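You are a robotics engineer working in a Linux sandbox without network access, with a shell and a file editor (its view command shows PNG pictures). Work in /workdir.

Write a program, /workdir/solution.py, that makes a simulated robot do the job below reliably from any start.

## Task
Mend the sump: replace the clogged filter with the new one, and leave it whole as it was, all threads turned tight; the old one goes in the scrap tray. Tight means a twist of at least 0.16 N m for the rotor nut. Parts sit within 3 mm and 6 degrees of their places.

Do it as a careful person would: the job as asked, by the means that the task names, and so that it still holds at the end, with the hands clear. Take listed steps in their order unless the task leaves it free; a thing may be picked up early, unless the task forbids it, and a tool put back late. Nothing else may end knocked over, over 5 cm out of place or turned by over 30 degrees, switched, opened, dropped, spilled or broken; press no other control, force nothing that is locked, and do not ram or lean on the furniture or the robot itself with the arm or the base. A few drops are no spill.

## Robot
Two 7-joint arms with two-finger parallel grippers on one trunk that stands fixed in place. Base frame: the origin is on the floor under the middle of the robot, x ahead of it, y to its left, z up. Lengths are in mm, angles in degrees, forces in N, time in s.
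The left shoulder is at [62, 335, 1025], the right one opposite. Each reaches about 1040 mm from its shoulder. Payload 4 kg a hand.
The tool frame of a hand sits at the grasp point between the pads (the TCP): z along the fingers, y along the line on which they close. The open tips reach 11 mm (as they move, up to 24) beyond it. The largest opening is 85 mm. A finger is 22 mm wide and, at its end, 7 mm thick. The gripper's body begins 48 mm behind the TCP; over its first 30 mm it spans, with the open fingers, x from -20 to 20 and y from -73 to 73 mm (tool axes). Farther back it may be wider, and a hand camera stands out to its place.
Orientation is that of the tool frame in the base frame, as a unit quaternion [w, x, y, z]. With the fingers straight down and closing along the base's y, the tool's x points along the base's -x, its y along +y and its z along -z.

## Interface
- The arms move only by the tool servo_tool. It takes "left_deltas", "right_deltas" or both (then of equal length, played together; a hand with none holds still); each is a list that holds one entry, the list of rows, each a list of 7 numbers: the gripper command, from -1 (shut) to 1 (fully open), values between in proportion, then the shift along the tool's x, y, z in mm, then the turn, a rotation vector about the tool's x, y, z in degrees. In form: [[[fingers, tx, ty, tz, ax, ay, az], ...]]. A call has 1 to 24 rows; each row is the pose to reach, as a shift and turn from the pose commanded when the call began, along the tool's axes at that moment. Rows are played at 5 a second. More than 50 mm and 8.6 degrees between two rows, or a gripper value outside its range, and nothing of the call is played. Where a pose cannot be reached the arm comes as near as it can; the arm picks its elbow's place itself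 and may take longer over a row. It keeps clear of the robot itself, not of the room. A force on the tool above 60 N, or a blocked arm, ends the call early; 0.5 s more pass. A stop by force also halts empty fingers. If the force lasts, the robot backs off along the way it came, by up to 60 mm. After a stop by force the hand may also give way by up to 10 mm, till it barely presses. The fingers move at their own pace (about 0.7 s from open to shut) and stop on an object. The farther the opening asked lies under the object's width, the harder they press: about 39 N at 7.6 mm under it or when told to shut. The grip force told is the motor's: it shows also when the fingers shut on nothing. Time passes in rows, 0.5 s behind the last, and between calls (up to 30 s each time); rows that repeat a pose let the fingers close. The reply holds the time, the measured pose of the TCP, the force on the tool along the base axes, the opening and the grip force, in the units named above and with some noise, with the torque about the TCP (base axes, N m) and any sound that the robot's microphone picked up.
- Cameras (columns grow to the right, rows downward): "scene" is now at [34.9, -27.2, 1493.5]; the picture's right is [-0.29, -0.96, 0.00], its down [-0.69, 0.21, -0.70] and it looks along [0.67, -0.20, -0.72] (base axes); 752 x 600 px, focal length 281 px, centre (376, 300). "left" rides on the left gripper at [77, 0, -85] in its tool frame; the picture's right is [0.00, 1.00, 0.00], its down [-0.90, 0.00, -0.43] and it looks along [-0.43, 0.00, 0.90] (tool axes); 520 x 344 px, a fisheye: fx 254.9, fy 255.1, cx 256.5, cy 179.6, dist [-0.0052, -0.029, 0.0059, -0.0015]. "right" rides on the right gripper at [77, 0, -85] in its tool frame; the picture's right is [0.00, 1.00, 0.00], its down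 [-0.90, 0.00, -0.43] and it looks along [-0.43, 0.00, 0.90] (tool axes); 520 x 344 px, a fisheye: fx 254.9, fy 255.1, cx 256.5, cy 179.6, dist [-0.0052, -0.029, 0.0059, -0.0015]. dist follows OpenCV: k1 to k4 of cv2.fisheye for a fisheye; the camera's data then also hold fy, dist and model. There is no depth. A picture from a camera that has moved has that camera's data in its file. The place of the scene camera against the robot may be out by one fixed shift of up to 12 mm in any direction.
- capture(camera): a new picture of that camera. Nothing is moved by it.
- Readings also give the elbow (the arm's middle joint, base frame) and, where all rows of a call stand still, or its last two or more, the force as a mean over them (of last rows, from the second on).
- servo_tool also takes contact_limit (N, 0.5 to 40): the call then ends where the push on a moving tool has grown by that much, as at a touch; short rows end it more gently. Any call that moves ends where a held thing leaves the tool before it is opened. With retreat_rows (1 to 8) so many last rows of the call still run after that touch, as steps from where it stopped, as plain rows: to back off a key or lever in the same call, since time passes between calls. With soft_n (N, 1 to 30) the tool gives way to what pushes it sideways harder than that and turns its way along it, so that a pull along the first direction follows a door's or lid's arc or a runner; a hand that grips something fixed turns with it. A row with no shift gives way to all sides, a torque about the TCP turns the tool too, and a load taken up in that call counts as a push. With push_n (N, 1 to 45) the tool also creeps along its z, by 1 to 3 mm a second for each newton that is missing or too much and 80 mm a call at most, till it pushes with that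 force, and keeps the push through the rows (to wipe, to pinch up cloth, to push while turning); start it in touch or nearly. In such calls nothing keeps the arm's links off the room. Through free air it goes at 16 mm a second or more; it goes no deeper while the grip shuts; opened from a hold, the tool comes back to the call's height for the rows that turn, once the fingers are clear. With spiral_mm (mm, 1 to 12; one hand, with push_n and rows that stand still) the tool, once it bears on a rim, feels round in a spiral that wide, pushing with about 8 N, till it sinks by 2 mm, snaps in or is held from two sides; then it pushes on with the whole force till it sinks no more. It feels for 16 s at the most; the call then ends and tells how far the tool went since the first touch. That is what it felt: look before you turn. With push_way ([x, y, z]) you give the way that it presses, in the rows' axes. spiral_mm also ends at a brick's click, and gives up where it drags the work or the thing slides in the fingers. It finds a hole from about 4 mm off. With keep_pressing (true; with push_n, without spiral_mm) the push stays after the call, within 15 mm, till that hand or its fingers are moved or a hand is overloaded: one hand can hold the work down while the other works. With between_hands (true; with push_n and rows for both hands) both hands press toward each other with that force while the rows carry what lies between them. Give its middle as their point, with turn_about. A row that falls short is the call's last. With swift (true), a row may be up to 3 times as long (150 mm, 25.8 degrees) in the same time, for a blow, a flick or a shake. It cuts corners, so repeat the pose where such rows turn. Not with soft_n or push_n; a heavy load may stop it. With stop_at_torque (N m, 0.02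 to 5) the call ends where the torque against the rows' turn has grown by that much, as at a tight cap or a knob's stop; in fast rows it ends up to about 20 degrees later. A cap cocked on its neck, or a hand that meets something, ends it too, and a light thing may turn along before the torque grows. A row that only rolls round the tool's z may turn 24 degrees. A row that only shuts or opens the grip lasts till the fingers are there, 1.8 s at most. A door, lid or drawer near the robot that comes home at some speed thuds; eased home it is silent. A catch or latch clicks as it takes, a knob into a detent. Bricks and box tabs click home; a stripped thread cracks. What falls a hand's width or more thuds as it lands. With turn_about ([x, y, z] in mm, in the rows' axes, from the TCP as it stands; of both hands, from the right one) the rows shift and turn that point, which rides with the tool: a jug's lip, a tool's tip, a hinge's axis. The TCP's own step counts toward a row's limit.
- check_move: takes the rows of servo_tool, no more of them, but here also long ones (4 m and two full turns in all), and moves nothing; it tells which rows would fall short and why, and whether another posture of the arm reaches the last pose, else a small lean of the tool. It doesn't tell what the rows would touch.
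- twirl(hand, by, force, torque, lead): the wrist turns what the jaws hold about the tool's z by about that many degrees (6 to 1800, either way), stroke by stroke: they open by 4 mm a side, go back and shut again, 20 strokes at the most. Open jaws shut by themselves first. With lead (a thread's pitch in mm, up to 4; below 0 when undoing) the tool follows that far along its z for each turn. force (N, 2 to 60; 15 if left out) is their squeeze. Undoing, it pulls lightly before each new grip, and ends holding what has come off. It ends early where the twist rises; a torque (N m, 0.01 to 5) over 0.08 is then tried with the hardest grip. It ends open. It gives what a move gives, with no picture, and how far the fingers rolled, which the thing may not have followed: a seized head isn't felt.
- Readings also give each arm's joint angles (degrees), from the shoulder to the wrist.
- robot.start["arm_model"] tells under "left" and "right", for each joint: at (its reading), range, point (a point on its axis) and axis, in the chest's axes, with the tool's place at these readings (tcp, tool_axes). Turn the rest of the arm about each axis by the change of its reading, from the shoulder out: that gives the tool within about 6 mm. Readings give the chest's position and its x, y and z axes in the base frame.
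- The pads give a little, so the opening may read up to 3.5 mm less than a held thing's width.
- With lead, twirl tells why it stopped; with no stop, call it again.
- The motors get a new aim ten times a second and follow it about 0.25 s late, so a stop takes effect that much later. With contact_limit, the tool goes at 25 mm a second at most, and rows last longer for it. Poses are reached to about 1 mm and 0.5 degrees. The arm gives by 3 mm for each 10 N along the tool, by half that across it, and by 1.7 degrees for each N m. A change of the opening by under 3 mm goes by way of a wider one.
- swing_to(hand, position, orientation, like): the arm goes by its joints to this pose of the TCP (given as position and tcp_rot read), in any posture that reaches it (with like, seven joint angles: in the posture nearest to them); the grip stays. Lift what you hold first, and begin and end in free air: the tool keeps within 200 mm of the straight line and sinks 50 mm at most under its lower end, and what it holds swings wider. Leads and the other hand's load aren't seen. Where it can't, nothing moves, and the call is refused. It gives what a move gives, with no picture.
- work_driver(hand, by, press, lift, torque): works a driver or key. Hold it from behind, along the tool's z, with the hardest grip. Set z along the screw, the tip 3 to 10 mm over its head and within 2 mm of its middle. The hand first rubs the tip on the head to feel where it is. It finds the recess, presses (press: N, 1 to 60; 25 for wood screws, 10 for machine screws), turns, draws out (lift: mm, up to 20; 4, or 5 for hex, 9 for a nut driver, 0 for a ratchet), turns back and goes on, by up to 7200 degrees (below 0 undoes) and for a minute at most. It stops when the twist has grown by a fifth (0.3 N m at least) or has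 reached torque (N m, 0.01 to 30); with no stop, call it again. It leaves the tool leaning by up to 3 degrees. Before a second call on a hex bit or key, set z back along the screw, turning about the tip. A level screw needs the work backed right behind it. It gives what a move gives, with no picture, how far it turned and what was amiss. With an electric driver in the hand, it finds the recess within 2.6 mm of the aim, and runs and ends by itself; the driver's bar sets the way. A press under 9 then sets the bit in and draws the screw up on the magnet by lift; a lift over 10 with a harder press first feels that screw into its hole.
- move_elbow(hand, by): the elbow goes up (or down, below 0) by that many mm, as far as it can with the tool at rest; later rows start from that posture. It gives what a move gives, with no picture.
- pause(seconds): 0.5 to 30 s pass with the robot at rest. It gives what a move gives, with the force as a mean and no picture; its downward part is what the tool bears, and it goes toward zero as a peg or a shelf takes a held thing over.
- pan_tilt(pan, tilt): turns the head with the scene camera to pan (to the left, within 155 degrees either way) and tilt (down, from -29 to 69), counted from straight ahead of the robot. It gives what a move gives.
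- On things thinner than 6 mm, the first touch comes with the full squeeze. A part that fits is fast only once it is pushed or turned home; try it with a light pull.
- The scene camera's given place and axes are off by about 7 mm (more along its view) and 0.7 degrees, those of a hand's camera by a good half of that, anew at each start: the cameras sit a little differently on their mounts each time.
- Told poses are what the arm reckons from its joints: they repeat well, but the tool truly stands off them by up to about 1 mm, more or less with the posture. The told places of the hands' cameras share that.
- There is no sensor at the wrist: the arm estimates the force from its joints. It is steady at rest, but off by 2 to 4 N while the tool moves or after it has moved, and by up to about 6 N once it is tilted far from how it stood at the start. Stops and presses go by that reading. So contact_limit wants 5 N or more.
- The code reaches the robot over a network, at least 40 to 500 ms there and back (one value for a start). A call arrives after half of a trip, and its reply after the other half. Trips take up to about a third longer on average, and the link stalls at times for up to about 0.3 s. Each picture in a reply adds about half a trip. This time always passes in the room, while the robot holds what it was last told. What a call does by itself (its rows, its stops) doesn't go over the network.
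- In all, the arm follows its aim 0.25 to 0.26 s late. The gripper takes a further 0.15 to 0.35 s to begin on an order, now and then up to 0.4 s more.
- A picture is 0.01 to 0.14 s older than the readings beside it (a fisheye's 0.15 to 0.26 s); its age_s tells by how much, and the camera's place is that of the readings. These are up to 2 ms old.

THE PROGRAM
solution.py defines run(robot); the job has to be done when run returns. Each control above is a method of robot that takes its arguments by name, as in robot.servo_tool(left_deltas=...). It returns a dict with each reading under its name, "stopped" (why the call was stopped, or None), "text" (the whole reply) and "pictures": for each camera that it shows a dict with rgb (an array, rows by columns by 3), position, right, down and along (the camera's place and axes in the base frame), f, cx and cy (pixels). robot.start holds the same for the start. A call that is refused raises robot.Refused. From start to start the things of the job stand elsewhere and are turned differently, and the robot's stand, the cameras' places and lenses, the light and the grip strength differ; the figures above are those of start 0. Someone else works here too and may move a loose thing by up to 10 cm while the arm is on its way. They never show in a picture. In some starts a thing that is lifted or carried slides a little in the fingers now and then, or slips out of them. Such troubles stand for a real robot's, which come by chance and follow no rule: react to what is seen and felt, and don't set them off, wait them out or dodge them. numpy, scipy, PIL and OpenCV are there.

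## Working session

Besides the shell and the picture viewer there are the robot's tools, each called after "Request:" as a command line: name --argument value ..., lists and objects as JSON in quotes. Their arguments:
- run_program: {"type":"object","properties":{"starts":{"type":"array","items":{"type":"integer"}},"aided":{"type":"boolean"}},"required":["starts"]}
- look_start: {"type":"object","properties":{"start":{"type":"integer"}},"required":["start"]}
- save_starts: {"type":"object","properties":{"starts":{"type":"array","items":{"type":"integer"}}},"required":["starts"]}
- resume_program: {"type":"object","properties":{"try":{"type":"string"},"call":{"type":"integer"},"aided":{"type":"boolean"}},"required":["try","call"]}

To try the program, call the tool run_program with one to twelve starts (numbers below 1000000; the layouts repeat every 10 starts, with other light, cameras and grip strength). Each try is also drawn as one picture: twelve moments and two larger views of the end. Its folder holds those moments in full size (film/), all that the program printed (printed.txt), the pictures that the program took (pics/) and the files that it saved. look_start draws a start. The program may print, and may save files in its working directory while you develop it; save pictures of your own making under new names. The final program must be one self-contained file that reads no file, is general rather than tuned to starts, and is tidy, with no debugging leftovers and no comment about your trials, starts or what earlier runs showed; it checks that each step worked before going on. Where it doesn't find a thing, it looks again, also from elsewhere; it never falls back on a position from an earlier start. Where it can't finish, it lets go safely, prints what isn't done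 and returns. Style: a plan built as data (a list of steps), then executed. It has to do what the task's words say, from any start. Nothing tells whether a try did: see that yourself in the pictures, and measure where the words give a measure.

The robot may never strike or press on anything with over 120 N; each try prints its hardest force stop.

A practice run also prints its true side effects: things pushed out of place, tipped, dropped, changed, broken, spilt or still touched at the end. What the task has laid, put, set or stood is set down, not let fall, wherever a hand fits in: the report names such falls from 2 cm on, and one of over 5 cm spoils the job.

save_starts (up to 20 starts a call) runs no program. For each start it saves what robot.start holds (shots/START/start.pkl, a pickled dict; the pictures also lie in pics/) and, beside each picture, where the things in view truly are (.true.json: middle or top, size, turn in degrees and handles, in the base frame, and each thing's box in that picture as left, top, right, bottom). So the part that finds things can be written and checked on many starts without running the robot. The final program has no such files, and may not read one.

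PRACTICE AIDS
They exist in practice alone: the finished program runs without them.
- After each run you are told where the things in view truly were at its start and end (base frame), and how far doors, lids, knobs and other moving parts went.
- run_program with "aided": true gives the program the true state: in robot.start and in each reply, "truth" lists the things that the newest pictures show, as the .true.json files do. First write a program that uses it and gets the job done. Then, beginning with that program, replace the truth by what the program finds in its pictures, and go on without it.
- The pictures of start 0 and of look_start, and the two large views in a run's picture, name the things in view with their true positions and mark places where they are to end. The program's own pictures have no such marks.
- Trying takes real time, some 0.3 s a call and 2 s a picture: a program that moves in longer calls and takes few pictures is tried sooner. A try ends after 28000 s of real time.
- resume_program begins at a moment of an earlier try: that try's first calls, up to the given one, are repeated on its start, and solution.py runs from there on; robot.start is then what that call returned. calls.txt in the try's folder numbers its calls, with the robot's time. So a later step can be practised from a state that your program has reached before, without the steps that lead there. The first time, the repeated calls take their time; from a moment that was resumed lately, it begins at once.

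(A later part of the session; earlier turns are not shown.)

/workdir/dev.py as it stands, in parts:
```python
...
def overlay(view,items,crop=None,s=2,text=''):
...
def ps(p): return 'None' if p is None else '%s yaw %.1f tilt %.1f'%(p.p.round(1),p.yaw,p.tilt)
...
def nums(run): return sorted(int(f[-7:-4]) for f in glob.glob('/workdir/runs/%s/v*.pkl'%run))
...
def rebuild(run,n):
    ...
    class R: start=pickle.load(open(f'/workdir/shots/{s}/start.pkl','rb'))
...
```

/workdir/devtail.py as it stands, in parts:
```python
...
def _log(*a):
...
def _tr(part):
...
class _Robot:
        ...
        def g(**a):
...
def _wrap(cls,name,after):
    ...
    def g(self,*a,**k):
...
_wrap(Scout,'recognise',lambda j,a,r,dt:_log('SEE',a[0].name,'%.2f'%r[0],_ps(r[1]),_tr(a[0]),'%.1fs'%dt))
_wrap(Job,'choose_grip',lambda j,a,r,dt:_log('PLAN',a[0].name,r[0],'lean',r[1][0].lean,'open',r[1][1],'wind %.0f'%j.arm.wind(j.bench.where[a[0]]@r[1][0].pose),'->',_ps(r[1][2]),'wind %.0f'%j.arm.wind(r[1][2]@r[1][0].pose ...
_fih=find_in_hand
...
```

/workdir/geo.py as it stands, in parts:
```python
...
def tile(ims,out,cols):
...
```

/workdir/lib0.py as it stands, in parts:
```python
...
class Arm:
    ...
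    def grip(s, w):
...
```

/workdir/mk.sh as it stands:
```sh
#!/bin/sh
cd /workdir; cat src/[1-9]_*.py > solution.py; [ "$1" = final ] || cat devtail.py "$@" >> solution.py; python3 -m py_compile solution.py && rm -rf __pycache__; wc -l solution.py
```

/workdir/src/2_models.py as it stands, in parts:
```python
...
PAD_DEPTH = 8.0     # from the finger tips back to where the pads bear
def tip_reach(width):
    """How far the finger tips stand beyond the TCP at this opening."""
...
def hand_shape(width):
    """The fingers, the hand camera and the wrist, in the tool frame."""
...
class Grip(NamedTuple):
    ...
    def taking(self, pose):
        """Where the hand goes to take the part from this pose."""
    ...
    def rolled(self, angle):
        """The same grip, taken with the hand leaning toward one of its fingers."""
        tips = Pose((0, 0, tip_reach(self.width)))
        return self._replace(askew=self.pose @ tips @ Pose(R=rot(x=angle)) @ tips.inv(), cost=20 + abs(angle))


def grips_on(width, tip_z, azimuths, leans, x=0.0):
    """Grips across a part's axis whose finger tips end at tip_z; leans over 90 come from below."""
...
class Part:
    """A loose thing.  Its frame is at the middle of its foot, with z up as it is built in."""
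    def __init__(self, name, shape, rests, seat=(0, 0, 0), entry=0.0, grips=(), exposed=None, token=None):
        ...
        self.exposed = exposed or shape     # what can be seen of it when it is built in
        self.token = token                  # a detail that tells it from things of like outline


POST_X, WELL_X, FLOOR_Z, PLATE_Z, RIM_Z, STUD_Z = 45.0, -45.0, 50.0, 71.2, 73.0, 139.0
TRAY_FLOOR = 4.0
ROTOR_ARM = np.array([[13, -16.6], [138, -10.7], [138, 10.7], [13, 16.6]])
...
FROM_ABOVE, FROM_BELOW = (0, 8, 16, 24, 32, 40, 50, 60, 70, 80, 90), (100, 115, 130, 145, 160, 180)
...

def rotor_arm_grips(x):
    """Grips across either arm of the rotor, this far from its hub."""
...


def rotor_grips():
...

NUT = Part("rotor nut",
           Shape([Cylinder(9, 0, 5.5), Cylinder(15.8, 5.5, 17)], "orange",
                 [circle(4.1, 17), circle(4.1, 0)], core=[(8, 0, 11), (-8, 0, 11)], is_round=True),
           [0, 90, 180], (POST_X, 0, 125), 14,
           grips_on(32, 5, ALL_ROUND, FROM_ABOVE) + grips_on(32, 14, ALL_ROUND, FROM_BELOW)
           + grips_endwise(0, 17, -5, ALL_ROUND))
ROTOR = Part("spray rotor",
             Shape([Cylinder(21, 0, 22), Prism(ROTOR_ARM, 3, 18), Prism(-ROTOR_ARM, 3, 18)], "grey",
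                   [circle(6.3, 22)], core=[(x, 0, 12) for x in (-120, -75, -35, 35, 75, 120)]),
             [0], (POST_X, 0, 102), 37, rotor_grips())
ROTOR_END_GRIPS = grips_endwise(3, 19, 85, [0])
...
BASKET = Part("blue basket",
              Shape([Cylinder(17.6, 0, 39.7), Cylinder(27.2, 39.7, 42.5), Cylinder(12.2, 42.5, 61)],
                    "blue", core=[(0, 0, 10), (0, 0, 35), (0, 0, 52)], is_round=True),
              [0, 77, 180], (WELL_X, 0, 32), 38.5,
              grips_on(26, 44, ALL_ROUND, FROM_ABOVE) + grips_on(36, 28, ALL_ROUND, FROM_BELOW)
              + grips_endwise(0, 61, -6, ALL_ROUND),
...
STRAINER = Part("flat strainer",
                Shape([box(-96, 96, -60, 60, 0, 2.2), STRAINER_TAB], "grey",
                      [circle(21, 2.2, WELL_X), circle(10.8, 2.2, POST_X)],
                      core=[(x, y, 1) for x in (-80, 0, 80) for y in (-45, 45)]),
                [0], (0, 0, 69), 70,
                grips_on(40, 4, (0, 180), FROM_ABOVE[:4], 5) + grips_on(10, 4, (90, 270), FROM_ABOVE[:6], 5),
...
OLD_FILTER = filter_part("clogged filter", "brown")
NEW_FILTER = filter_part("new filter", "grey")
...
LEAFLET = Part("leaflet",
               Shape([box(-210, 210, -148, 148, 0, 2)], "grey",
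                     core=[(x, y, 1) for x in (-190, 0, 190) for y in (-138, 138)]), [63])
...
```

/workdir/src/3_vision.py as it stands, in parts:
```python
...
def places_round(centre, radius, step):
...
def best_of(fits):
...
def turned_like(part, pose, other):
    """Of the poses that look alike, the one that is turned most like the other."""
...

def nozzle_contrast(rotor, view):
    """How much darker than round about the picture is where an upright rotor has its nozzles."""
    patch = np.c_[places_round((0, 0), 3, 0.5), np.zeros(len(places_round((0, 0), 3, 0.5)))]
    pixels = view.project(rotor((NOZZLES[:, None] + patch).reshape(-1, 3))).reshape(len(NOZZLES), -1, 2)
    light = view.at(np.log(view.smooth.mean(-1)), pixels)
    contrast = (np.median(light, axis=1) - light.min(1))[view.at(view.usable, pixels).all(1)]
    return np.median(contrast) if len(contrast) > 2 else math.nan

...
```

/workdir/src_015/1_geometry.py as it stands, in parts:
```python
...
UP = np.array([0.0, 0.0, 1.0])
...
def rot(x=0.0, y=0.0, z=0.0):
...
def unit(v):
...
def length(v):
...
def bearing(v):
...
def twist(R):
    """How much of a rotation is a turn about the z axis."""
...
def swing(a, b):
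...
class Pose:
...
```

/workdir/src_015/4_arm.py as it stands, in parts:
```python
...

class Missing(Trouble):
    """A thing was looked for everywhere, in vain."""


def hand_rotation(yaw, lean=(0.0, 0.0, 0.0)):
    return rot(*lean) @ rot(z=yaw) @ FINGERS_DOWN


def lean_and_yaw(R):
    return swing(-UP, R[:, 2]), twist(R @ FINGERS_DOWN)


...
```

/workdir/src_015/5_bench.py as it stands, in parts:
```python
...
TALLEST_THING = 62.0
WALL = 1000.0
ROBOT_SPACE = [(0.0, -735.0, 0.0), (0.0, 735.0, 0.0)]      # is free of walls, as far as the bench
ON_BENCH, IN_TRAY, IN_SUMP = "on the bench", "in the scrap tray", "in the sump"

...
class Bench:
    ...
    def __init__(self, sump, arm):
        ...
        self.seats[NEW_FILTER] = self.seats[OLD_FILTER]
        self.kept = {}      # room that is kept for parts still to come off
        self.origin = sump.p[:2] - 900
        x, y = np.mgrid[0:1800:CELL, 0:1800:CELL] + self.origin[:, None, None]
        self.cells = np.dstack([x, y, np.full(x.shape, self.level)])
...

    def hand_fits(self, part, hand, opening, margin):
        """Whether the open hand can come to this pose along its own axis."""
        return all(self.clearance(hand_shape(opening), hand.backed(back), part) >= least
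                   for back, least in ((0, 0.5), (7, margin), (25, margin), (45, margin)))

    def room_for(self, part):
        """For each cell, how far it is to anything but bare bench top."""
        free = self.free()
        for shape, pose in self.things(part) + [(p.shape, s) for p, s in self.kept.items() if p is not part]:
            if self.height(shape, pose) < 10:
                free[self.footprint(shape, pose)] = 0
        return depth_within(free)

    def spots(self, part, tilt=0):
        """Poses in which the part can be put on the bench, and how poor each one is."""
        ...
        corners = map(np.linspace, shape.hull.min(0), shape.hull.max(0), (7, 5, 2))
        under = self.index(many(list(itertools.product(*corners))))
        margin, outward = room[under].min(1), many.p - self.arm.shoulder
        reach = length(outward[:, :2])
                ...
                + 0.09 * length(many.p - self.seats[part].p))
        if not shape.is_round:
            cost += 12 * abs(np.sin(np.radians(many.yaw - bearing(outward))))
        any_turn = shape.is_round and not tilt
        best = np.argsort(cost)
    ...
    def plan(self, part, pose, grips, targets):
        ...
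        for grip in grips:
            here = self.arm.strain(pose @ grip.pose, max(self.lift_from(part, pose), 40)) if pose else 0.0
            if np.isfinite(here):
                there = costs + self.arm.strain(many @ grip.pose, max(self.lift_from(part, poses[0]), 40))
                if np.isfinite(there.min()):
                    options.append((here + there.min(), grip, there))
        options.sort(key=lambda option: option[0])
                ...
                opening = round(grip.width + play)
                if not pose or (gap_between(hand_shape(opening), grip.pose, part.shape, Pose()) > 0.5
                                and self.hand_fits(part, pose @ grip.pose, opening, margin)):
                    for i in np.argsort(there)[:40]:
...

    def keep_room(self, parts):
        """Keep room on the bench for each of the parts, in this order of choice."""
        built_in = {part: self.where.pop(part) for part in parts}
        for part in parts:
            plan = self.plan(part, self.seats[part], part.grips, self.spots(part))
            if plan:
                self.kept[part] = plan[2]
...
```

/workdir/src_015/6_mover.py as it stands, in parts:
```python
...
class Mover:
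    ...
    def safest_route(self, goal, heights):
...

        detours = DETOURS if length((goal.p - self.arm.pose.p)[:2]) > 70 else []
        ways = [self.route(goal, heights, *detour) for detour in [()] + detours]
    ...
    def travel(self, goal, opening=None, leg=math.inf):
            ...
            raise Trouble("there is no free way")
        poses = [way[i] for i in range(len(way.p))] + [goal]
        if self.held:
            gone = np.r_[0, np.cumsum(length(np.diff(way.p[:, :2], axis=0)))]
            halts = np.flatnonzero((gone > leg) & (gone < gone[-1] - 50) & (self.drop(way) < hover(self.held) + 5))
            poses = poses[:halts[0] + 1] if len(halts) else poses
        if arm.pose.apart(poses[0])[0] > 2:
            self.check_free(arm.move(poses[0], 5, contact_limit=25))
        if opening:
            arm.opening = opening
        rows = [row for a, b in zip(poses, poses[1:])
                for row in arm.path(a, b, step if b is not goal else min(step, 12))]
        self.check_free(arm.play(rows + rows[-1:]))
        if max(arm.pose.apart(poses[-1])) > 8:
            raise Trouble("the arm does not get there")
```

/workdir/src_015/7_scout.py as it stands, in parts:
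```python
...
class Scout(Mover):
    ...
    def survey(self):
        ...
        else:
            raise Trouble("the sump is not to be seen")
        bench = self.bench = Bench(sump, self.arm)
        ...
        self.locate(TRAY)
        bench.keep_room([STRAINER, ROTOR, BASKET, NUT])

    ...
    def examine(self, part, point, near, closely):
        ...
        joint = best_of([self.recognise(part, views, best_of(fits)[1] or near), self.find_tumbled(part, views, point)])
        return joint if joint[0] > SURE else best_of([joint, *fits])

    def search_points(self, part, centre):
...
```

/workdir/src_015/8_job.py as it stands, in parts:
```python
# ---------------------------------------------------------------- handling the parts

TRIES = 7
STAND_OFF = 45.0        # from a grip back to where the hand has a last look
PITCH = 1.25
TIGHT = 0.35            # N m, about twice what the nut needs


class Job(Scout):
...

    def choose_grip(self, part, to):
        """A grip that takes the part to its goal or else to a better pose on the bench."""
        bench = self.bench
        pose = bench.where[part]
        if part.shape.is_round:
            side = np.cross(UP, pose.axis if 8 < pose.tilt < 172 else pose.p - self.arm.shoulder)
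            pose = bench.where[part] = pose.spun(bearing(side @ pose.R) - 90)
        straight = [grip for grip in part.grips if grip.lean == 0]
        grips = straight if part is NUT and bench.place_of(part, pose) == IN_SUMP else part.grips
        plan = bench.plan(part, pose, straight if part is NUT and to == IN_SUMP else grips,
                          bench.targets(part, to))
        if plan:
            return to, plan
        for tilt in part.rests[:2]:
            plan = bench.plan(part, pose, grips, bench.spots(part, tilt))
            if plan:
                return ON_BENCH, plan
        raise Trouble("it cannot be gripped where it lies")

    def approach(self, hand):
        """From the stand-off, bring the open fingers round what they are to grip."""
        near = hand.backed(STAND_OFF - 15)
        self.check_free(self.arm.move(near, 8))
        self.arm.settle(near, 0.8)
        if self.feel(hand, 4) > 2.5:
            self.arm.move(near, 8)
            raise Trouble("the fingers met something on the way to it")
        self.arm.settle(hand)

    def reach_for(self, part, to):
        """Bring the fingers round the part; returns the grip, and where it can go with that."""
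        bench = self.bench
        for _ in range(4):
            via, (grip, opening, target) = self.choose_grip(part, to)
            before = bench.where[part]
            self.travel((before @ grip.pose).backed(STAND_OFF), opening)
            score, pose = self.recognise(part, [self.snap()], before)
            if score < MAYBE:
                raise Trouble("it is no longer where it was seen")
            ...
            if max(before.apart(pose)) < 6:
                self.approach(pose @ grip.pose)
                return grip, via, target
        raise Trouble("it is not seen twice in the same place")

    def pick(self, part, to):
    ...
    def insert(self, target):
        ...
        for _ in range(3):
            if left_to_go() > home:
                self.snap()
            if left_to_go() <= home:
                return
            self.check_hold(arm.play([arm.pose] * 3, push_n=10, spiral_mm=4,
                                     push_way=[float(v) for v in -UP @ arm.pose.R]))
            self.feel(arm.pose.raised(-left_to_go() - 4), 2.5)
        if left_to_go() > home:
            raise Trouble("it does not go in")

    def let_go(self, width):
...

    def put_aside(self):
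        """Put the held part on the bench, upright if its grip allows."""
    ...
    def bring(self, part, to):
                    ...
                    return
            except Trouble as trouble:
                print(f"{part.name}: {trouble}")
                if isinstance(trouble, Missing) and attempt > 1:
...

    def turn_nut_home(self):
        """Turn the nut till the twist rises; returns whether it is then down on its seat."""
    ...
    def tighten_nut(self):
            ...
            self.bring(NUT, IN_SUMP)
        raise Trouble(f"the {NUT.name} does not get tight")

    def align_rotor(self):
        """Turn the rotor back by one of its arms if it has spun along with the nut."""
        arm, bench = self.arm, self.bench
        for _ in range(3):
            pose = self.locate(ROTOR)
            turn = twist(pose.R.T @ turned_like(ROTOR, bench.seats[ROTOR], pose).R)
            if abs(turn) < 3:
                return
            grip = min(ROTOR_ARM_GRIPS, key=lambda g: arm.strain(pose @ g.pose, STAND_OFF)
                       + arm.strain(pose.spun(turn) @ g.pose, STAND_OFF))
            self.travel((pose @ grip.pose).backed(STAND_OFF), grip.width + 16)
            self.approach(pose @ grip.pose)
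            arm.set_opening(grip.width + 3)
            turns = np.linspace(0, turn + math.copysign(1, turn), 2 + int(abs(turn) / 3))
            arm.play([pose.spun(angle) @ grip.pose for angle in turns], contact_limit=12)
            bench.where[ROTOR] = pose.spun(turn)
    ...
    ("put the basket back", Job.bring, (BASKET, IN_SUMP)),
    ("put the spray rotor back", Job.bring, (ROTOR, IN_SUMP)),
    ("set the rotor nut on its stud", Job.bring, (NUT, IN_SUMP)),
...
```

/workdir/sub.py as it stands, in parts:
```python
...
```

```bash
cd /workdir && cat > e3.py <<'EOF'
from sub import sub
sub(3,'''def nozzle_contrast(rotor, view):
    """How much darker than round about the picture is where an upright rotor has its nozzles."""
    patch = np.c_[places_round((0, 0), 3, 0.5), np.zeros(len(places_round((0, 0), 3, 0.5)))]
    pixels''','''def nozzle_contrast(rotor, view):
    """How much darker than round about the picture is where an upright rotor has its nozzles."""
    patch = places_round((0, 0), 3, 0.5) @ np.eye(2, 3)
    pixels''')
sub(3,"return np.median(contrast) if len(contrast) > 2 else math.nan","return np.median(contrast) if len(contrast) else 0.0")
sub(5,'''        self.kept = {}      # room that is kept for parts still to come off
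''','''        self.kept = {}      # room that is kept for parts still to come
        self.shunned = []   # points near which nothing should be put down
''')
sub(5,'''    def hand_fits(self, part, hand, opening, margin):
        """Whether the open hand can come to this pose along its own axis."""
        return all(self.clearance(hand_shape(opening), hand.backed(back), part) >= least
                   for back, least in ((0, 0.5), (7, margin), (25, margin), (45, margin)))
''','''    def hand_fits(self, part, hand, opening, margin):
        """Whether the open hand can come to this pose, both along its own axis and from above."""
        shape = hand_shape(opening)
        ways = ([hand.backed(back) for back in (7, 25, STAND_OFF)]
                + [hand.backed(back).raised(up) for back in (0, STAND_OFF) for up in (30, 70, 110)])
        return (self.clearance(shape, hand, part) > 0.5
                and all(self.clearance(shape, pose, part) > margin for pose in ways))

    def covered(self, part):
        """Whether the seated rotor hangs over the part."""
        pose, rotor = self.where[part], self.where.get(ROTOR)
        return (part is not ROTOR and rotor and pose.p[2] < rotor.p[2] - 15
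                and gap_between(part.shape, pose.raised(rotor.p[2] - pose.p[2]), ROTOR.shape, rotor) < 12)
''')
sub(5,'''            if self.height(shape, pose) < 10:
                free[self.footprint(shape, pose)] = 0
''','''            free[self.footprint(shape, pose)] = 0
''')
sub(5,'''        under = self.index(many(list(itertools.product(*corners))))
        margin,''','''        corners = many(list(itertools.product(*corners)))
        under = self.index(corners)
        margin,''')
sub(5,'''        if not shape.is_round:
            cost += 12 * abs(np.sin(np.radians(many.yaw - bearing(outward))))
''','''        for point in self.shunned:
            cost += 50 * ramp(length(corners[..., :2] - point[:2]).min(1), 110, 50)
        if not shape.is_round:
            cost += 12 * abs(np.sin(np.radians(many.yaw - bearing(outward))))
        elif tilt:
            cost += 20 * (many.axis * unit(outward * [1, 1, 0])).sum(1)
''')
sub(5,'''            here = self.arm.strain(pose @ grip.pose, max(self.lift_from(part, pose), 40)) if pose else 0.0
''','''            here = self.arm.strain(grip.taking(pose), max(self.lift_from(part, pose), 40)) if pose else 0.0
''')
sub(5,"options.append((here + there.min(), grip, there))","options.append((here + there.min() + grip.cost, grip, there))")
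sub(5,'''                if not pose or (gap_between(hand_shape(opening), grip.pose, part.shape, Pose()) > 0.5
                                and self.hand_fits(part, pose @ grip.pose, opening, margin)):''',
'''                if not pose or (gap_between(hand_shape(opening), grip.taking(pose), part.shape, pose) > 0.5
                                and self.hand_fits(part, grip.taking(pose), opening, margin)):''')
sub(5,'''    def keep_room(self, parts):
        """Keep room on the bench for each of the parts, in this order of choice."""
        built_in = {part: self.where.pop(part) for part in parts}
        for part in parts:
            plan = self.plan(part, self.seats[part], part.grips, self.spots(part))
''','''    def choose_grip(self, part, to):
        """A goal for the part and a plan for it: the goal that is asked, else a better pose on the bench."""
        pose = self.where[part]
        if part.shape.is_round:
            side = np.cross(UP, pose.axis if 8 < pose.tilt < 172 else pose.p - self.arm.shoulder)
            pose = self.where[part] = pose.spun(bearing(side @ pose.R) - 90)
        on_stud = part is NUT and self.place_of(part, pose) == IN_SUMP
        firm = part.firm_grips(0 if on_stud or (part is NUT and to == IN_SUMP) else 40)
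        if self.covered(part):
            return None
        plan = self.plan(part, pose, firm, self.targets(part, to))
        if plan:
            return to, plan
        for tilt in [] if on_stud else part.rests[:2]:
            plan = self.plan(part, pose, part.grips, self.spots(part, tilt))
            if plan:
                return ON_BENCH, plan
        return None

    def blocker(self, part):
        """The one movable thing without which the part could be gripped, if there is one."""
        for other in (NUT, BASKET, NEW_FILTER, OLD_FILTER, ROTOR, STRAINER):
            pose = self.where[other]
            built_in = other is not ROTOR and self.place_of(other, pose) == IN_SUMP
            if other is not part and not built_in and length(pose.p - self.where[part].p) < 150 + other.shape.radius:
                del self.where[other]
                helps = self.choose_grip(part, ON_BENCH)
                self.where[other] = pose
                if helps and self.choose_grip(other, ON_BENCH):
                    return other
        return None

    def keep_room(self, parts):
        """Keep room on the bench for each of the parts, in this order of choice."""
        built_in = {part: self.where.pop(part) for part in [NUT] + parts}
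        for part in parts:
            plan = self.plan(part, self.seats[part], part.firm_grips(40), self.spots(part))
''')
sub(5,"WALL = 1000.0\n","WALL = 1000.0\nSTAND_OFF = 45.0    # from a grip back to where the hand has a last look\n")
sub(2,'''        self.token = token                  # a detail that tells it from things of like outline
''','''        self.token = token                  # a detail that tells it from things of like outline

    def firm_grips(self, most_lean):
        return [grip for grip in self.grips if grip.lean <= most_lean and not grip.cost]
''')
sub(7,"bench.keep_room([STRAINER, ROTOR, BASKET, NUT])","bench.keep_room([STRAINER, ROTOR, BASKET])")
sub(7,'''        return joint if joint[0] > SURE else best_of([joint, *fits])
''','''        hints = [(score if score > CERTAIN else min(score, SURE), pose) for score, pose in fits]
        return joint if joint[0] > SURE else best_of([joint, *hints])
''')
# ---- mover
sub(6,"detours = DETOURS if length((goal.p - self.arm.pose.p)[:2]) > 70 else []",
      "detours = DETOURS if self.held.shape.is_round and length((goal.p - self.arm.pose.p)[:2]) > 70 else []")
sub(6,'''        poses = [way[i] for i in range(len(way.p))] + [goal]
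        if self.held:
            gone = np.r_[0, np.cumsum(length(np.diff(way.p[:, :2], axis=0)))]
            halts = np.flatnonzero((gone > leg) & (gone < gone[-1] - 50) & (self.drop(way) < hover(self.held) + 5))
            poses = poses[:halts[0] + 1] if len(halts) else poses
        if arm.pose.apart(poses[0])[0] > 2:
            self.check_free(arm.move(poses[0], 5, contact_limit=25))
        if opening:
            arm.opening = opening
        rows = [row for a, b in zip(poses, poses[1:])
                for row in arm.path(a, b, step if b is not goal else min(step, 12))]
        self.check_free(arm.play(rows + rows[-1:]))
        if max(arm.pose.apart(poses[-1])) > 8:
            raise Trouble("the arm does not get there")
''','''        if self.held:
            gone = np.r_[0, np.cumsum(length(np.diff(way.p[:, :2], axis=0)))]
            halts = np.flatnonzero((gone > leg) & (gone < gone[-1] - 50) & (self.drop(way) < hover(self.held) + 5))
            if len(halts):
                way, goal = way[:halts[0] + 1], way[halts[0]]
        poses = [way[i] for i in range(len(way.p))]
        if arm.pose.apart(poses[0])[0] > 2:
            self.check_free(arm.move(poses[0], 5, contact_limit=25))
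        if opening:
            arm.opening = opening
        comes_down = poses[-1].apart(goal)[0] > 20
        poses += [] if comes_down else [goal]
        rows = [row for a, b in zip(poses, poses[1:]) for row in arm.path(a, b, step)]
        self.check_free(arm.play(rows + rows[-1:]))
        if comes_down:
            self.check_free(arm.move(goal, 10, contact_limit=25))
        if max(arm.pose.apart(goal)) > 8:
            raise Trouble("the arm does not get there")
''')
sub(4,'''class Missing(Trouble):
    """A thing was looked for everywhere, in vain."""
''','''class Missing(Trouble):
    """A thing was looked for everywhere, in vain."""


class Blocked(Trouble):
    """There is no room for the fingers round a part."""


class Failure(Exception):
    """A step cannot be done."""
''')
sub(7,'raise Trouble("the sump is not to be seen")','raise Failure("the sump is not to be seen")')
EOF
python3 e3.py; grep -n "contact_limit" runs/014_start0/log.txt | head -12 | cut -c1-220
```

```text
23: 30   80.8    . servo_tool 9 {'contact_limit': 7.0} [667.5, -248.9, 892.5] F [0.2, -0.6, 0.6] w 48.1 q [-2, 51, -24, 60, 19, 73, -11]  
33: 36  320.4    . servo_tool 3 {'contact_limit': 25} [667.8, -250.0, 917.4] F [0.7, -2.0, 0.8] w 29.6 q [-8, 53, -39, 57, 31, 79, 164]  
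34: 37  321.7    . servo_tool 2 {'contact_limit': 25} [667.7, -250.0, 919.0] F [0.1, -1.7, 1.6] w 29.6 q [-8, 53, -39, 57, 31, 79, 164]  
40: 43  336.7    . servo_tool 12 {'contact_limit': 25} [742.0, -438.0, 832.0] F [-1.6, -0.8, 2.7] w 29.6 q [-13, 67, -18, 34, 17, 81, 61]  
43: 46  344.3    . servo_tool 9 {'contact_limit': 7.0} [623.6, -505.3, 765.4] F [0.1, -2.0, 2.1] w 29.6 q [-20, 55, -5, 72, 5, 54, -1] STOP: stopped in row 9 (right hand): the force on the tool changed by as much as was 
44: 47  345.9    . servo_tool 4 {'contact_limit': 7.0} [623.2, -505.1, 765.4] F [0.0, -2.7, 0.7] w 29.6 q [-20, 55, -5, 73, 5, 53, -1] STOP: stopped in row 4 (right hand): the force on the tool changed by as much as was 
49: 51  351.5    . servo_tool 7 {'contact_limit': 25} [623.9, -505.3, 835.7] F [-0.7, -1.2, 1.2] w 42.4 q [-20, 50, -5, 70, 5, 61, 0]  
56: 57  363.8    . servo_tool 9 {'contact_limit': 7.0} [668.1, -249.1, 867.5] F [-2.5, -1.1, 1.7] w 58.5 q [-4, 53, -28, 61, 23, 70, 69]  
58: 59  368.1    . servo_tool 10 {'contact_limit': 25} [668.0, -248.3, 912.3] F [-0.5, -1.9, 0.2] w 42.1 q [-4, 51, -28, 58, 22, 76, 70]  
59: 60  369.9    . servo_tool 4 {'contact_limit': 25} [668.2, -248.4, 924.8] F [0.4, -3.0, 0.6] w 42.1 q [-4, 50, -28, 56, 22, 78, 71]  
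64: 65  385.1    . servo_tool 2 {'contact_limit': 25} [548.6, -68.3, 786.2] F [-0.8, -0.7, 0.4] w 42.1 q [13, 52, -27, 82, 25, 51, 48]  
65: 66  387.9    . servo_tool 11 {'contact_limit': 7.0} [548.5, -69.6, 767.0] F [-2.2, -0.1, 3.1] w 42.1 q [13, 54, -26, 82, 26, 50, 48] STOP: stopped in row 10 (right hand): the force on the tool changed by as much as w
```

```bash
cd /workdir && cat > e4.py <<'EOF'
from sub import sub
s=open('src/8_job.py').read()
a=s.index('    def choose_grip'); b=s.index('    def approach')
open('src/8_job.py','w').write(s[:a]+s[b:])
sub(8,'''TRIES = 7
STAND_OFF = 45.0        # from a grip back to where the hand has a last look
PITCH = 1.25
TIGHT = 0.35            # N m, about twice what the nut needs
''','''TRIES = 9
PITCH = 1.25
TIGHT = 0.35            # N m, about twice what the nut needs
ROTOR_UPSET = Pose((0, 0, 22), rot(x=180))
''')
sub(8,'''            via, (grip, opening, target) = self.choose_grip(part, to)
            before = bench.where[part]
            self.travel((before @ grip.pose).backed(STAND_OFF), opening)
''','''            choice = bench.choose_grip(part, to)
            if not choice:
                raise Blocked("it cannot be gripped where it lies")
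            via, (grip, opening, target) = choice
            before = bench.where[part]
            self.travel(grip.taking(before).backed(STAND_OFF), opening)
''')
sub(8,'''                self.approach(pose @ grip.pose)
                return grip, via, target
        raise Trouble("it is not seen twice in the same place")
''','''                self.approach(grip.taking(pose))
                return grip, via, target
        raise Trouble("it is not seen twice in the same place")

    def grasp(self, part, grip):
        """Shut the fingers on the part; it is drawn to the middle between them."""
        arm = self.arm
        arm.set_opening(0)
        if abs(arm.width - grip.width + 1) > 4:
            self.let_go(grip.width)
            raise Trouble("the fingers did not close on it as they should")
        in_hand = grip.pose.inv() if grip.askew else arm.pose.inv() @ self.bench.where[part]
        between_pads = in_hand(grip.pose([0, 0, tip_reach(grip.width) - PAD_DEPTH]))
        self.held, self.grip = part, grip._replace(pose=in_hand.shifted([0, -between_pads[1], 0]).inv())
''')
sub(8,'''        pose = bench.where[part]
        arm.set_opening(0)
        if abs(arm.width - grip.width + 1) > 4:
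            self.let_go(grip.width)
            raise Trouble("the fingers did not close on it as they should")
        in_hand = arm.pose.inv() @ pose
        between_pads = in_hand(grip.pose([0, 0, tip_reach(grip.width) - PAD_DEPTH]))
        self.held, self.grip = part, grip._replace(pose=in_hand.shifted([0, -between_pads[1], 0]).inv())
''','''        pose = bench.where[part]
        self.grasp(part, grip)
''')
sub(8,'''            if left_to_go() > home:
                self.snap()
            if left_to_go() <= home:
                return
            self.check_hold(arm.play([arm.pose] * 3, push_n=10, spiral_mm=4,
                                     push_way=[float(v) for v in -UP @ arm.pose.R]))
            self.feel(arm.pose.raised(-left_to_go() - 4), 2.5)
        if left_to_go() > home:
            raise Trouble("it does not go in")
''','''            if left_to_go() > 12:
                self.snap()
            if left_to_go() > home:
                self.check_hold(arm.play([arm.pose] * 3, push_n=10, spiral_mm=4,
                                         push_way=[float(v) for v in -UP @ arm.pose.R]))
                self.feel(arm.pose.raised(-left_to_go() - 4), 2.5)
            if left_to_go() <= max(home, 9):
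                return
        raise Trouble("it does not go in")
''')
s=open('src/8_job.py').read()
a=s.index('    def put_aside'); b=s.index('    def turn_nut_home')
s=s[:a]+'''    def lower_and_let_go(self):
        if self.held:
            self.feel(self.arm.pose.raised(-250), 4)
            self.let_go(self.grip.width)

    def put_aside(self):
        """Put the held part on the bench, upright if its grip allows."""
        bench, part = self.bench, self.held
        for tilt in part.rests:
            plan = bench.plan(part, None, [self.grip], bench.spots(part, tilt))
            if plan:
                return self.put(ON_BENCH, plan[2])
        return self.lower_and_let_go()

    def make_way(self, part, to):
        """Move aside what keeps the fingers from the part; a rotor that is needed goes back afterwards."""
        bench, other = self.bench, self.bench.blocker(part)
        if other:
            seated = bench.place_of(other, bench.where[other]) == IN_SUMP
            bench.shunned.append(bench.where[part](part.shape.middle))
            self.bring(other, ON_BENCH, afresh=True)
            if seated:
                bench.kept[other] = bench.seats[other]
                self.bring(part, ON_BENCH, afresh=True)
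                if to == IN_SUMP:
                    self.seat_rotor()
            self.locate(part)

    def bring(self, part, to, afresh=False):
        """Get the part to its goal, trying again after each trouble; afresh: even if it is there."""
        bench, blocked = self.bench, False
        for attempt in range(TRIES):
            try:
                if self.held:
                    self.put_aside()
                self.locate(part, closely=attempt > 0)
                if blocked:
                    self.make_way(part, to)
                if bench.place_of(part, bench.where[part]) == to != IN_SUMP and (attempt or not afresh):
                    return
                blocked = False
                via, target = self.pick(part, to)
                if self.put(via, target) and via == to:
                    return
            except Trouble as trouble:
                print(f"{part.name}: {trouble}")
                blocked = isinstance(trouble, Blocked)
                if self.held:
                    bench.shunned.append(self.arm.pose.p)
                if isinstance(trouble, Missing) and attempt > 1:
                    break
        raise Failure(f"the {part.name} could not be put {to}")

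    def spin_rotor(self, goal):
        """Turn the rotor on its post, by one of its arms, till it lies like the goal; returns its pose."""
        arm, bench = self.arm, self.bench
        for _ in range(4):
            pose = turned_like(ROTOR, self.locate(ROTOR), goal)
            turn = twist(pose.R.T @ goal.R)
            if abs(turn) < 3:
                return pose
            grip = min(rotor_arm_grips(75), key=lambda g: arm.strain(pose @ g.pose, STAND_OFF)
                       + arm.strain(pose.spun(turn) @ g.pose, STAND_OFF))
            self.travel((pose @ grip.pose).backed(STAND_OFF), grip.width + 16)
            self.approach(pose @ grip.pose)
            arm.set_opening(grip.width + 2)
            turns = np.linspace(0, turn + math.copysign(1, turn), 2 + int(abs(turn) / 3))
            arm.play([pose.spun(angle) @ grip.pose for angle in turns], contact_limit=12)
            bench.where[ROTOR] = pose.spun(turn)
            self.let_go(grip.width)
        raise Trouble(f"the {ROTOR.name} does not stay as it is turned")

    def turn_rotor_over(self):
        """With the hand level, lift the rotor off its post by one end, roll it over and put it on again."""
        arm, bench, post = self.arm, self.bench, self.bench.seats[ROTOR].p
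        for aside, grip in itertools.product((50, 40, 60, 30), ROTOR_END_GRIPS):
            target = Pose(post, rot(z=arm.heading(post) - arm.sign * aside + 180))
            if all(bench.hand_fits(ROTOR, pose @ grip.pose, 36, 4) for pose in (target, target @ ROTOR_UPSET)):
                break
        else:
            raise Trouble("there is no room to turn it over")
        target = Pose(post, self.spin_rotor(target).R)
        bench.where[ROTOR] = target @ ROTOR_UPSET
        hand = grip.taking(bench.where[ROTOR])
        clear = hand.backed(2 * STAND_OFF)
        above = arm.facing(clear.raised(150).p)
        self.travel(above, 36)
        try:
            arm.swing(clear.raised(150))
            self.check_free(arm.move(clear, 10, contact_limit=25))
            self.approach(hand)
            self.grasp(ROTOR, grip)
            self.check_free(arm.move(hand.raised(60), 5, contact_limit=25))
            rolls = np.linspace(0, math.copysign(180, -arm.sign * arm.joints[6]), 24)
            self.check_free(arm.play([hand.raised(60).spun(roll) for roll in rolls]))
            self.snap()
            self.insert(target)
            self.let_go(grip.width)
        finally:
            self.lower_and_let_go()
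            arm.move(Pose(clear.p, arm.pose.R), 10, contact_limit=25)
            arm.move(arm.pose.raised(150), 20)
            arm.swing(above)
            bench.where[ROTOR] = turned_like(ROTOR, target, bench.seats[ROTOR])

    def seat_rotor(self):
        """Put the rotor on its post, with its nozzles up."""
        for _ in range(4):
            self.bring(ROTOR, IN_SUMP)
            pose = self.bench.where[ROTOR]
            try:
                views = filter(None, (self.look_at(pose.raised(22).p, wind) for wind in (0, 80, -80)))
                if any(nozzle_contrast(pose, view) > 0.06 for view in views):
                    return
                print(f"{ROTOR.name}: it is upside down")
                self.turn_rotor_over()
            except Trouble as trouble:
                print(f"{ROTOR.name}: {trouble}")
        raise Failure(f"the {ROTOR.name} could not be turned right side up")

'''+s[b:]
a=s.index('    def align_rotor'); b=s.index('# ------',a)
s=s[:a]+'''    def align_rotor(self):
        self.spin_rotor(self.bench.seats[ROTOR])

    def withdraw(self):
        """Put down what is still held, and take the hand away."""
        try:
            if self.held:
                self.put_aside()
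        except Trouble:
            self.lower_and_let_go()
        if self.bench:
            self.travel(self.arm.facing(self.arm.shoulder + [400, 0, 90]))


'''+s[b:]
open('src/8_job.py','w').write(s)
sub(8,'raise Trouble(f"the {NUT.name} does not get tight")','raise Failure(f"the {NUT.name} does not get tight")')
sub(8,'("put the spray rotor back", Job.bring, (ROTOR, IN_SUMP)),','("put the spray rotor back", Job.seat_rotor, ()),')
sub(8,'''        except Trouble as trouble:
            print(f"Stopped: {trouble}.''','''        except (Trouble, Failure) as trouble:
            print(f"Stopped: {trouble}.''')
sub(5,'''            built_in = other is not ROTOR and self.place_of(other, pose) == IN_SUMP
            if other is not part and not built_in and length(pose.p - self.where[part].p) < 150 + other.shape.radius:
''','''            lock = NUT if other is ROTOR else other
            loose = self.place_of(lock, self.where[lock]) != IN_SUMP
            if other is not part and loose and length(pose.p - self.where[part].p) < 150 + other.shape.radius:
''')
sub('devtail.py',"_wrap(Job,'choose_grip',lambda j,a,r,dt:_log('PLAN',a[0].name,r[0],'lean',r[1][0].lean,'open',r[1][1],'wind %.0f'%j.arm.wind(j.bench.where[a[0]]@r[1][0].pose),",
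 "_wrap(Bench,'choose_grip',lambda j,a,r,dt:_log('PLAN',a[0].name,'NONE') if not r else _log('PLAN',a[0].name,r[0],'lean',r[1][0].lean,'cost',r[1][0].cost,'w %.0f'%r[1][0].width,'open',r[1][1],'wind %.0f'%j.arm.wind(j.where[a[0]]@r[1][0].pose),")
open('devtail.py','a').write('''_nc=nozzle_contrast
def nozzle_contrast(p,v):
    r=_nc(p,v); _log('NOZZLES %.3f'%r,_tr(ROTOR)); return r
_wrap(Bench,'blocker',lambda j,a,r,dt:_log('BLOCKER',a[0].name,r and r.name))
''')
EOF
python3 e4.py && ./mk.sh && cat > t16.py <<'EOF'
from dev import *
for s,part,to in [(5,OLD_FILTER,IN_TRAY),(8,NEW_FILTER,IN_SUMP),(13,NEW_FILTER,IN_SUMP),(1,ROTOR,IN_SUMP),(0,ROTOR,IN_SUMP),(6,NUT,IN_SUMP)]:
    run='015_start%d'%s; J,v=rebuild(run,nums(run)[-1] if s!=6 else 307); b=J.bench
    t=time.time(); r=b.choose_grip(part,to)
    print(s,part.name,ps(b.where[part]),'->',r and (r[0],'lean',r[1][0].lean,'cost',r[1][0].cost,'w',r[1][0].width,'open',r[1][1],ps(r[1][2]),'handlean %.0f'%(180-r[1][0].taking(b.where[part]).tilt)),'%.1fs'%(time.time()-t))
    if not r: t=time.time(); o=b.blocker(part); print('   blocker',o and o.name,time.time()-t)
EOF
python3 t16.py
```

```text
1981 solution.py
5 clogged filter [ 687.  -387.4  765.5] yaw -156.8 tilt 90.0 -> ('on the bench', 'lean', 90, 'cost', 30.0, 'w', 62.5, 'open', 78, '[ 570.8 -120.6  765.7] yaw -15.0 tilt 90.0', 'handlean 45') 1.1s
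8 new filter [847.9  29.  765. ] yaw -29.8 tilt 90.0 -> None 0.3s
   blocker None 0.0004942417144775391
13 new filter [ 800.3 -113.   765.5] yaw -98.2 tilt 90.0 -> None 0.9s
   blocker None 0.9640228748321533
1 spray rotor [ 752.6 -303.8  739.4] yaw -169.7 tilt 0.0 -> ('on the bench', 'lean', 8, 'cost', 18.0, 'w', np.float64(30.934400000000004), 'open', 47, '[ 548.5 -245.   740.2] yaw 90.0 tilt 0.0', 'handlean 8') 0.3s
0 spray rotor [ 832.  -140.   738.7] yaw -74.6 tilt 0.0 -> None 0.2s
   blocker None 0.00025010108947753906
6 rotor nut [ 724.  -323.8  739.6] yaw 0.4 tilt 0.0 -> None 2.9s
   blocker spray rotor 0.44980597496032715
```

```bash
cd /workdir && cat > t17.py <<'EOF'
from dev import *
ims=[]
for s,part,to in [(8,NEW_FILTER,IN_SUMP),(13,NEW_FILTER,IN_SUMP),(0,ROTOR,IN_SUMP)]:
    run='015_start%d'%s; J,v=rebuild(run,nums(run)[-1]); b=J.bench
    b.choose_grip(part,to); pose=b.where[part]
    print(s,ps(pose),'leaflet',ps(b.where[LEAFLET]),'sump',ps(b.sump))
    rows=[]
    for g in part.grips:
        h=g.taking(pose); st=J.arm.strain(h,40)
        if np.isfinite(st):
            sh=hand_shape(round(g.width+9))
            c=[b.height(sh,h)]+[gap_between(sh,h,*t) for t in b.things(part)]
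            names=['table','housing']+[p.name for p in b.where if p is not part]
            rows.append((min(c),names[np.argmin(c)],g.lean,g.cost,g.width,float(st),gap_between(sh,h,part.shape,pose),b.hand_fits(part,h,round(g.width+9),2)))
    rows.sort(key=lambda r:-r[0]); print(len(rows))
    for r in rows[:8]: print('   %.1f %s lean %s cost %s w %.0f strain %.0f self %.1f'%r[:-1],r[-1])
    ims.append(overlay(v,[(part.shape,pose),(LEAFLET.shape,b.where[LEAFLET])],s=1.5))
tile(ims,'v/a.png',2)
EOF
python3 t17.py
```

```text
8 [847.9  29.  765. ] yaw -29.8 tilt 90.0 leaflet [ 976.  -149.4  871. ] yaw -92.7 tilt 63.0 sump [ 667.8 -204.3  738.7] yaw -89.5 tilt 0.0
48
   13.0 leaflet lean 90 cost 30.0 w 62 strain 57 self 4.7 True
   11.2 leaflet lean 90 cost 30.0 w 62 strain 65 self 4.7 True
   11.0 housing lean 90 cost 30.0 w 62 strain 66 self 4.7 True
   5.7 table lean 130 cost 0.0 w 48 strain 61 self 4.9 True
   5.7 table lean 130 cost 0.0 w 48 strain 57 self 4.9 True
   5.0 table lean 145 cost 0.0 w 48 strain 71 self 4.9 True
   -0.4 table lean 115 cost 0.0 w 48 strain 50 self 4.9 False
   -0.4 table lean 115 cost 0.0 w 48 strain 45 self 4.9 False
13 [ 800.3 -113.   765.5] yaw -98.2 tilt 90.0 leaflet [968.1 -19.6 871.5] yaw -85.6 tilt 63.0 sump [ 668.6 -105.1  739.3] yaw -89.8 tilt 0.0
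97
   7.5 housing lean 90 cost 30.0 w 62 strain 17 self 4.7 True
   -0.3 housing lean 90 cost 30.0 w 62 strain 32 self 4.7 False
   -4.7 blue basket lean 40 cost 0.0 w 52 strain 59 self 4.5 False
   -4.7 blue basket lean 40 cost 0.0 w 52 strain 62 self 4.5 False
   -7.7 housing lean 50 cost 0.0 w 52 strain 52 self 4.5 False
   -7.7 housing lean 50 cost 0.0 w 52 strain 50 self 4.5 False
   -9.8 housing lean 90 cost 0.0 w 52 strain 22 self 4.5 False
   -9.8 housing lean 90 cost 0.0 w 52 strain 26 self 4.5 False
0 [ 832.  -140.   738.7] yaw -74.6 tilt 0.0 leaflet [ 958.7 -284.8  870.8] yaw -82.1 tilt 63.0 sump [ 667.9 -204.2  738.6] yaw -89.7 tilt 0.0
14
   -6.0 housing lean 16 cost 38 w 42 strain 33 self 2.9 False
   -6.0 housing lean 16 cost 38 w 42 strain 34 self 2.9 False
   -6.0 housing lean 8 cost 38 w 42 strain 29 self 2.6 False
   -6.0 housing lean 8 cost 38 w 42 strain 29 self 2.6 False
   -6.1 housing lean 16 cost 38 w 42 strain 33 self 2.9 False
   -6.1 housing lean 16 cost 38 w 42 strain 33 self 2.9 False
   -6.5 housing lean 8 cost 38 w 42 strain 29 self 2.6 False
   -6.5 housing lean 8 cost 38 w 42 strain 28 self 2.6 False
```

View /workdir/v/a.png

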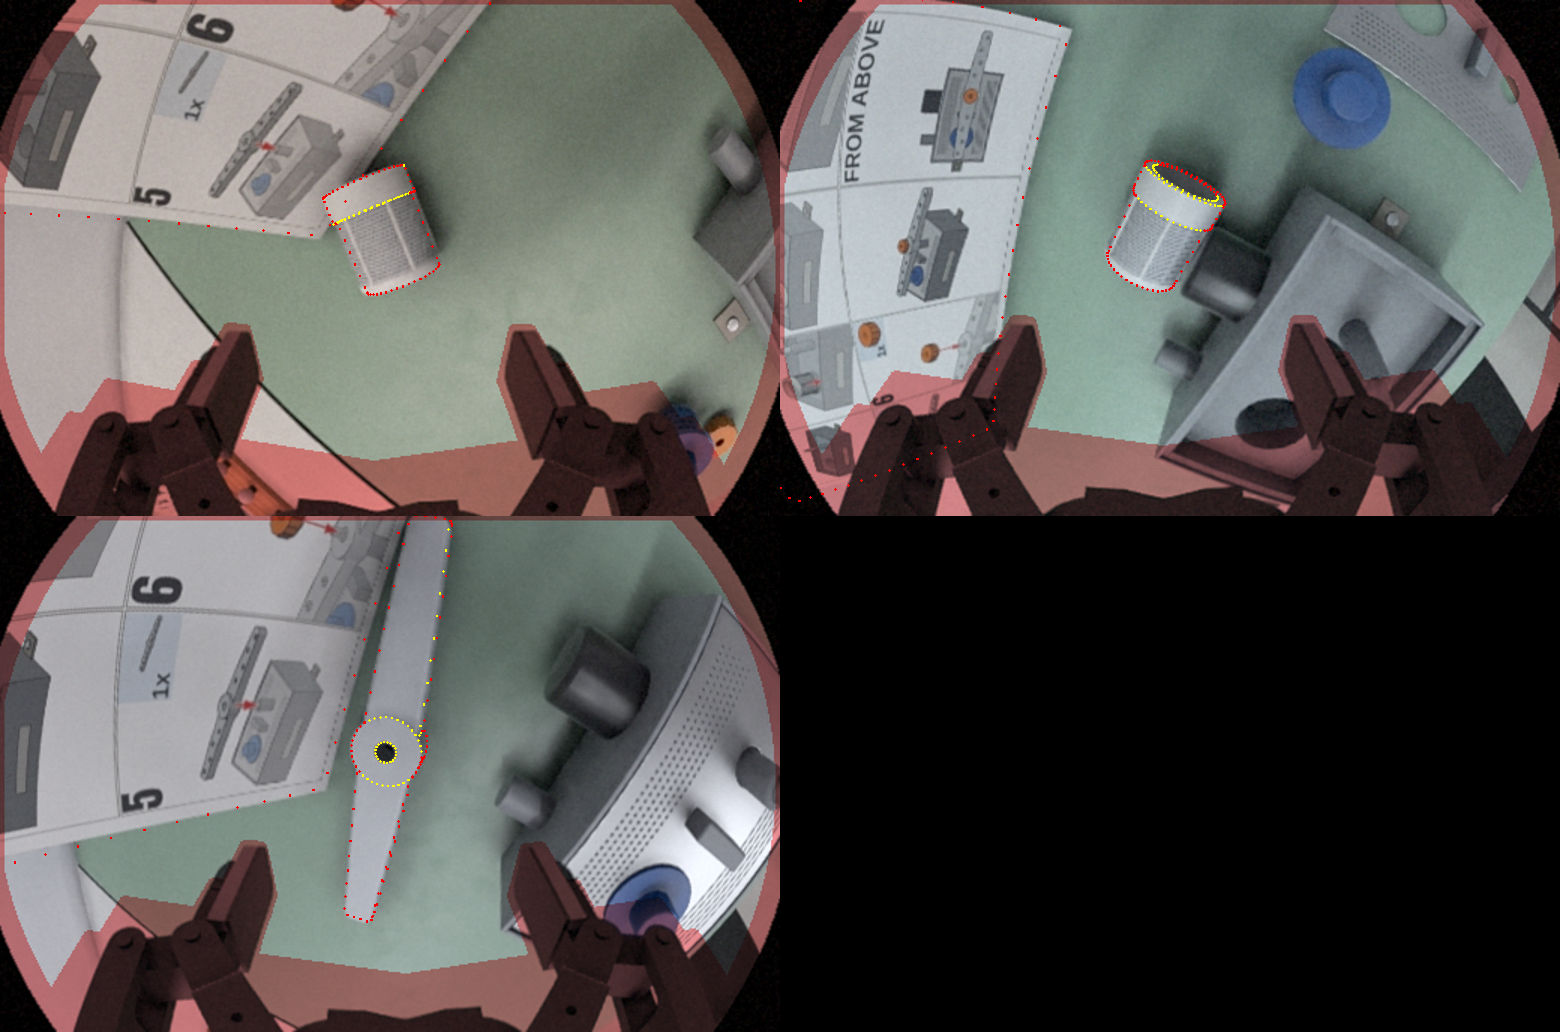

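```bash
cd /workdir && cat > e5.py <<'EOF'
from sub import sub
s=open('src/2_models.py').read()
a=s.index('def rotor_arm_grips'); b=s.index('NUT = Part(')
s=s[:a]+'''def rotor_grips(offsets, rolls=(0,)):
    """Grips across the rotor at these distances from its middle."""
    grips = []
    for x, roll in itertools.product(offsets, rolls):
        width = 2 * np.interp(abs(x) - 8, ROTOR_ARM[:2, 0], -ROTOR_ARM[:2, 1]) if x else 42
        for grip in grips_on(width, max(4, 2 + abs(roll) / 2), (0, 180), FROM_ABOVE[:6], x):
            grip = grip._replace(cost=0.4 * abs(x))
            grips.append(grip.rolled(roll) if roll else grip)
    return grips


'''+s[b:]
open('src/2_models.py','w').write(s)
sub(2,"37, rotor_grips())","37,\n             rotor_grips((0, -45, 45, -75, 75, -110, 110), (0, -9, 9, -18, 18)))")
sub(2,'''        return self._replace(askew=self.pose @ tips @ Pose(R=rot(x=angle)) @ tips.inv(), cost=20 + abs(angle))''',
'''        return self._replace(askew=self.pose @ tips @ Pose(R=rot(x=angle)) @ tips.inv(),
                             cost=self.cost + 20 + abs(angle))''')
sub(8,"min(rotor_arm_grips(75), key","min(rotor_grips((-75, 75)), key")
sub(5,"pose.spun(bearing(side @ pose.R) - 90)","pose.spun(bearing(side @ pose.R))")
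EOF
python3 e5.py && ./mk.sh && python3 t16.py
```

```text
1980 solution.py
5 clogged filter [ 687.  -387.4  765.5] yaw -85.7 tilt 90.0 -> ('on the bench', 'lean', 90, 'cost', 30.0, 'w', 62.5, 'open', 78, '[ 570.8 -120.6  765.7] yaw -15.0 tilt 90.0', 'handlean 0') 1.1s
8 new filter [847.9  29.  765. ] yaw 59.5 tilt 90.0 -> ('on the bench', 'lean', 130, 'cost', 0.0, 'w', 48, 'open', 64, '[697.6 -16.2 764.7] yaw 75.0 tilt 90.0', 'handlean 42') 0.4s
13 new filter [ 800.3 -113.   765.5] yaw -1.4 tilt 90.0 -> ('on the bench', 'lean', 90, 'cost', 30.0, 'w', 62.5, 'open', 78, '[668.5 121.1 765.2] yaw 0.0 tilt 90.0', 'handlean 15') 1.0s
1 spray rotor [ 752.6 -303.8  739.4] yaw -169.7 tilt 0.0 -> ('on the bench', 'lean', 8, 'cost', 18.0, 'w', np.float64(30.934400000000004), 'open', 47, '[ 548.5 -245.   740.2] yaw 90.0 tilt 0.0', 'handlean 8') 0.4s
0 spray rotor [ 832.  -140.   738.7] yaw -74.6 tilt 0.0 -> ('on the bench', 'lean', 0, 'cost', 68.0, 'w', np.float64(28.102400000000003), 'open', 44, '[ 712.9 -384.2  738.6] yaw 180.0 tilt 0.0', 'handlean 18') 0.4s
6 rotor nut [ 724.  -323.8  739.6] yaw 90.4 tilt 0.0 -> None 3.1s
   blocker spray rotor 0.46506690979003906
```

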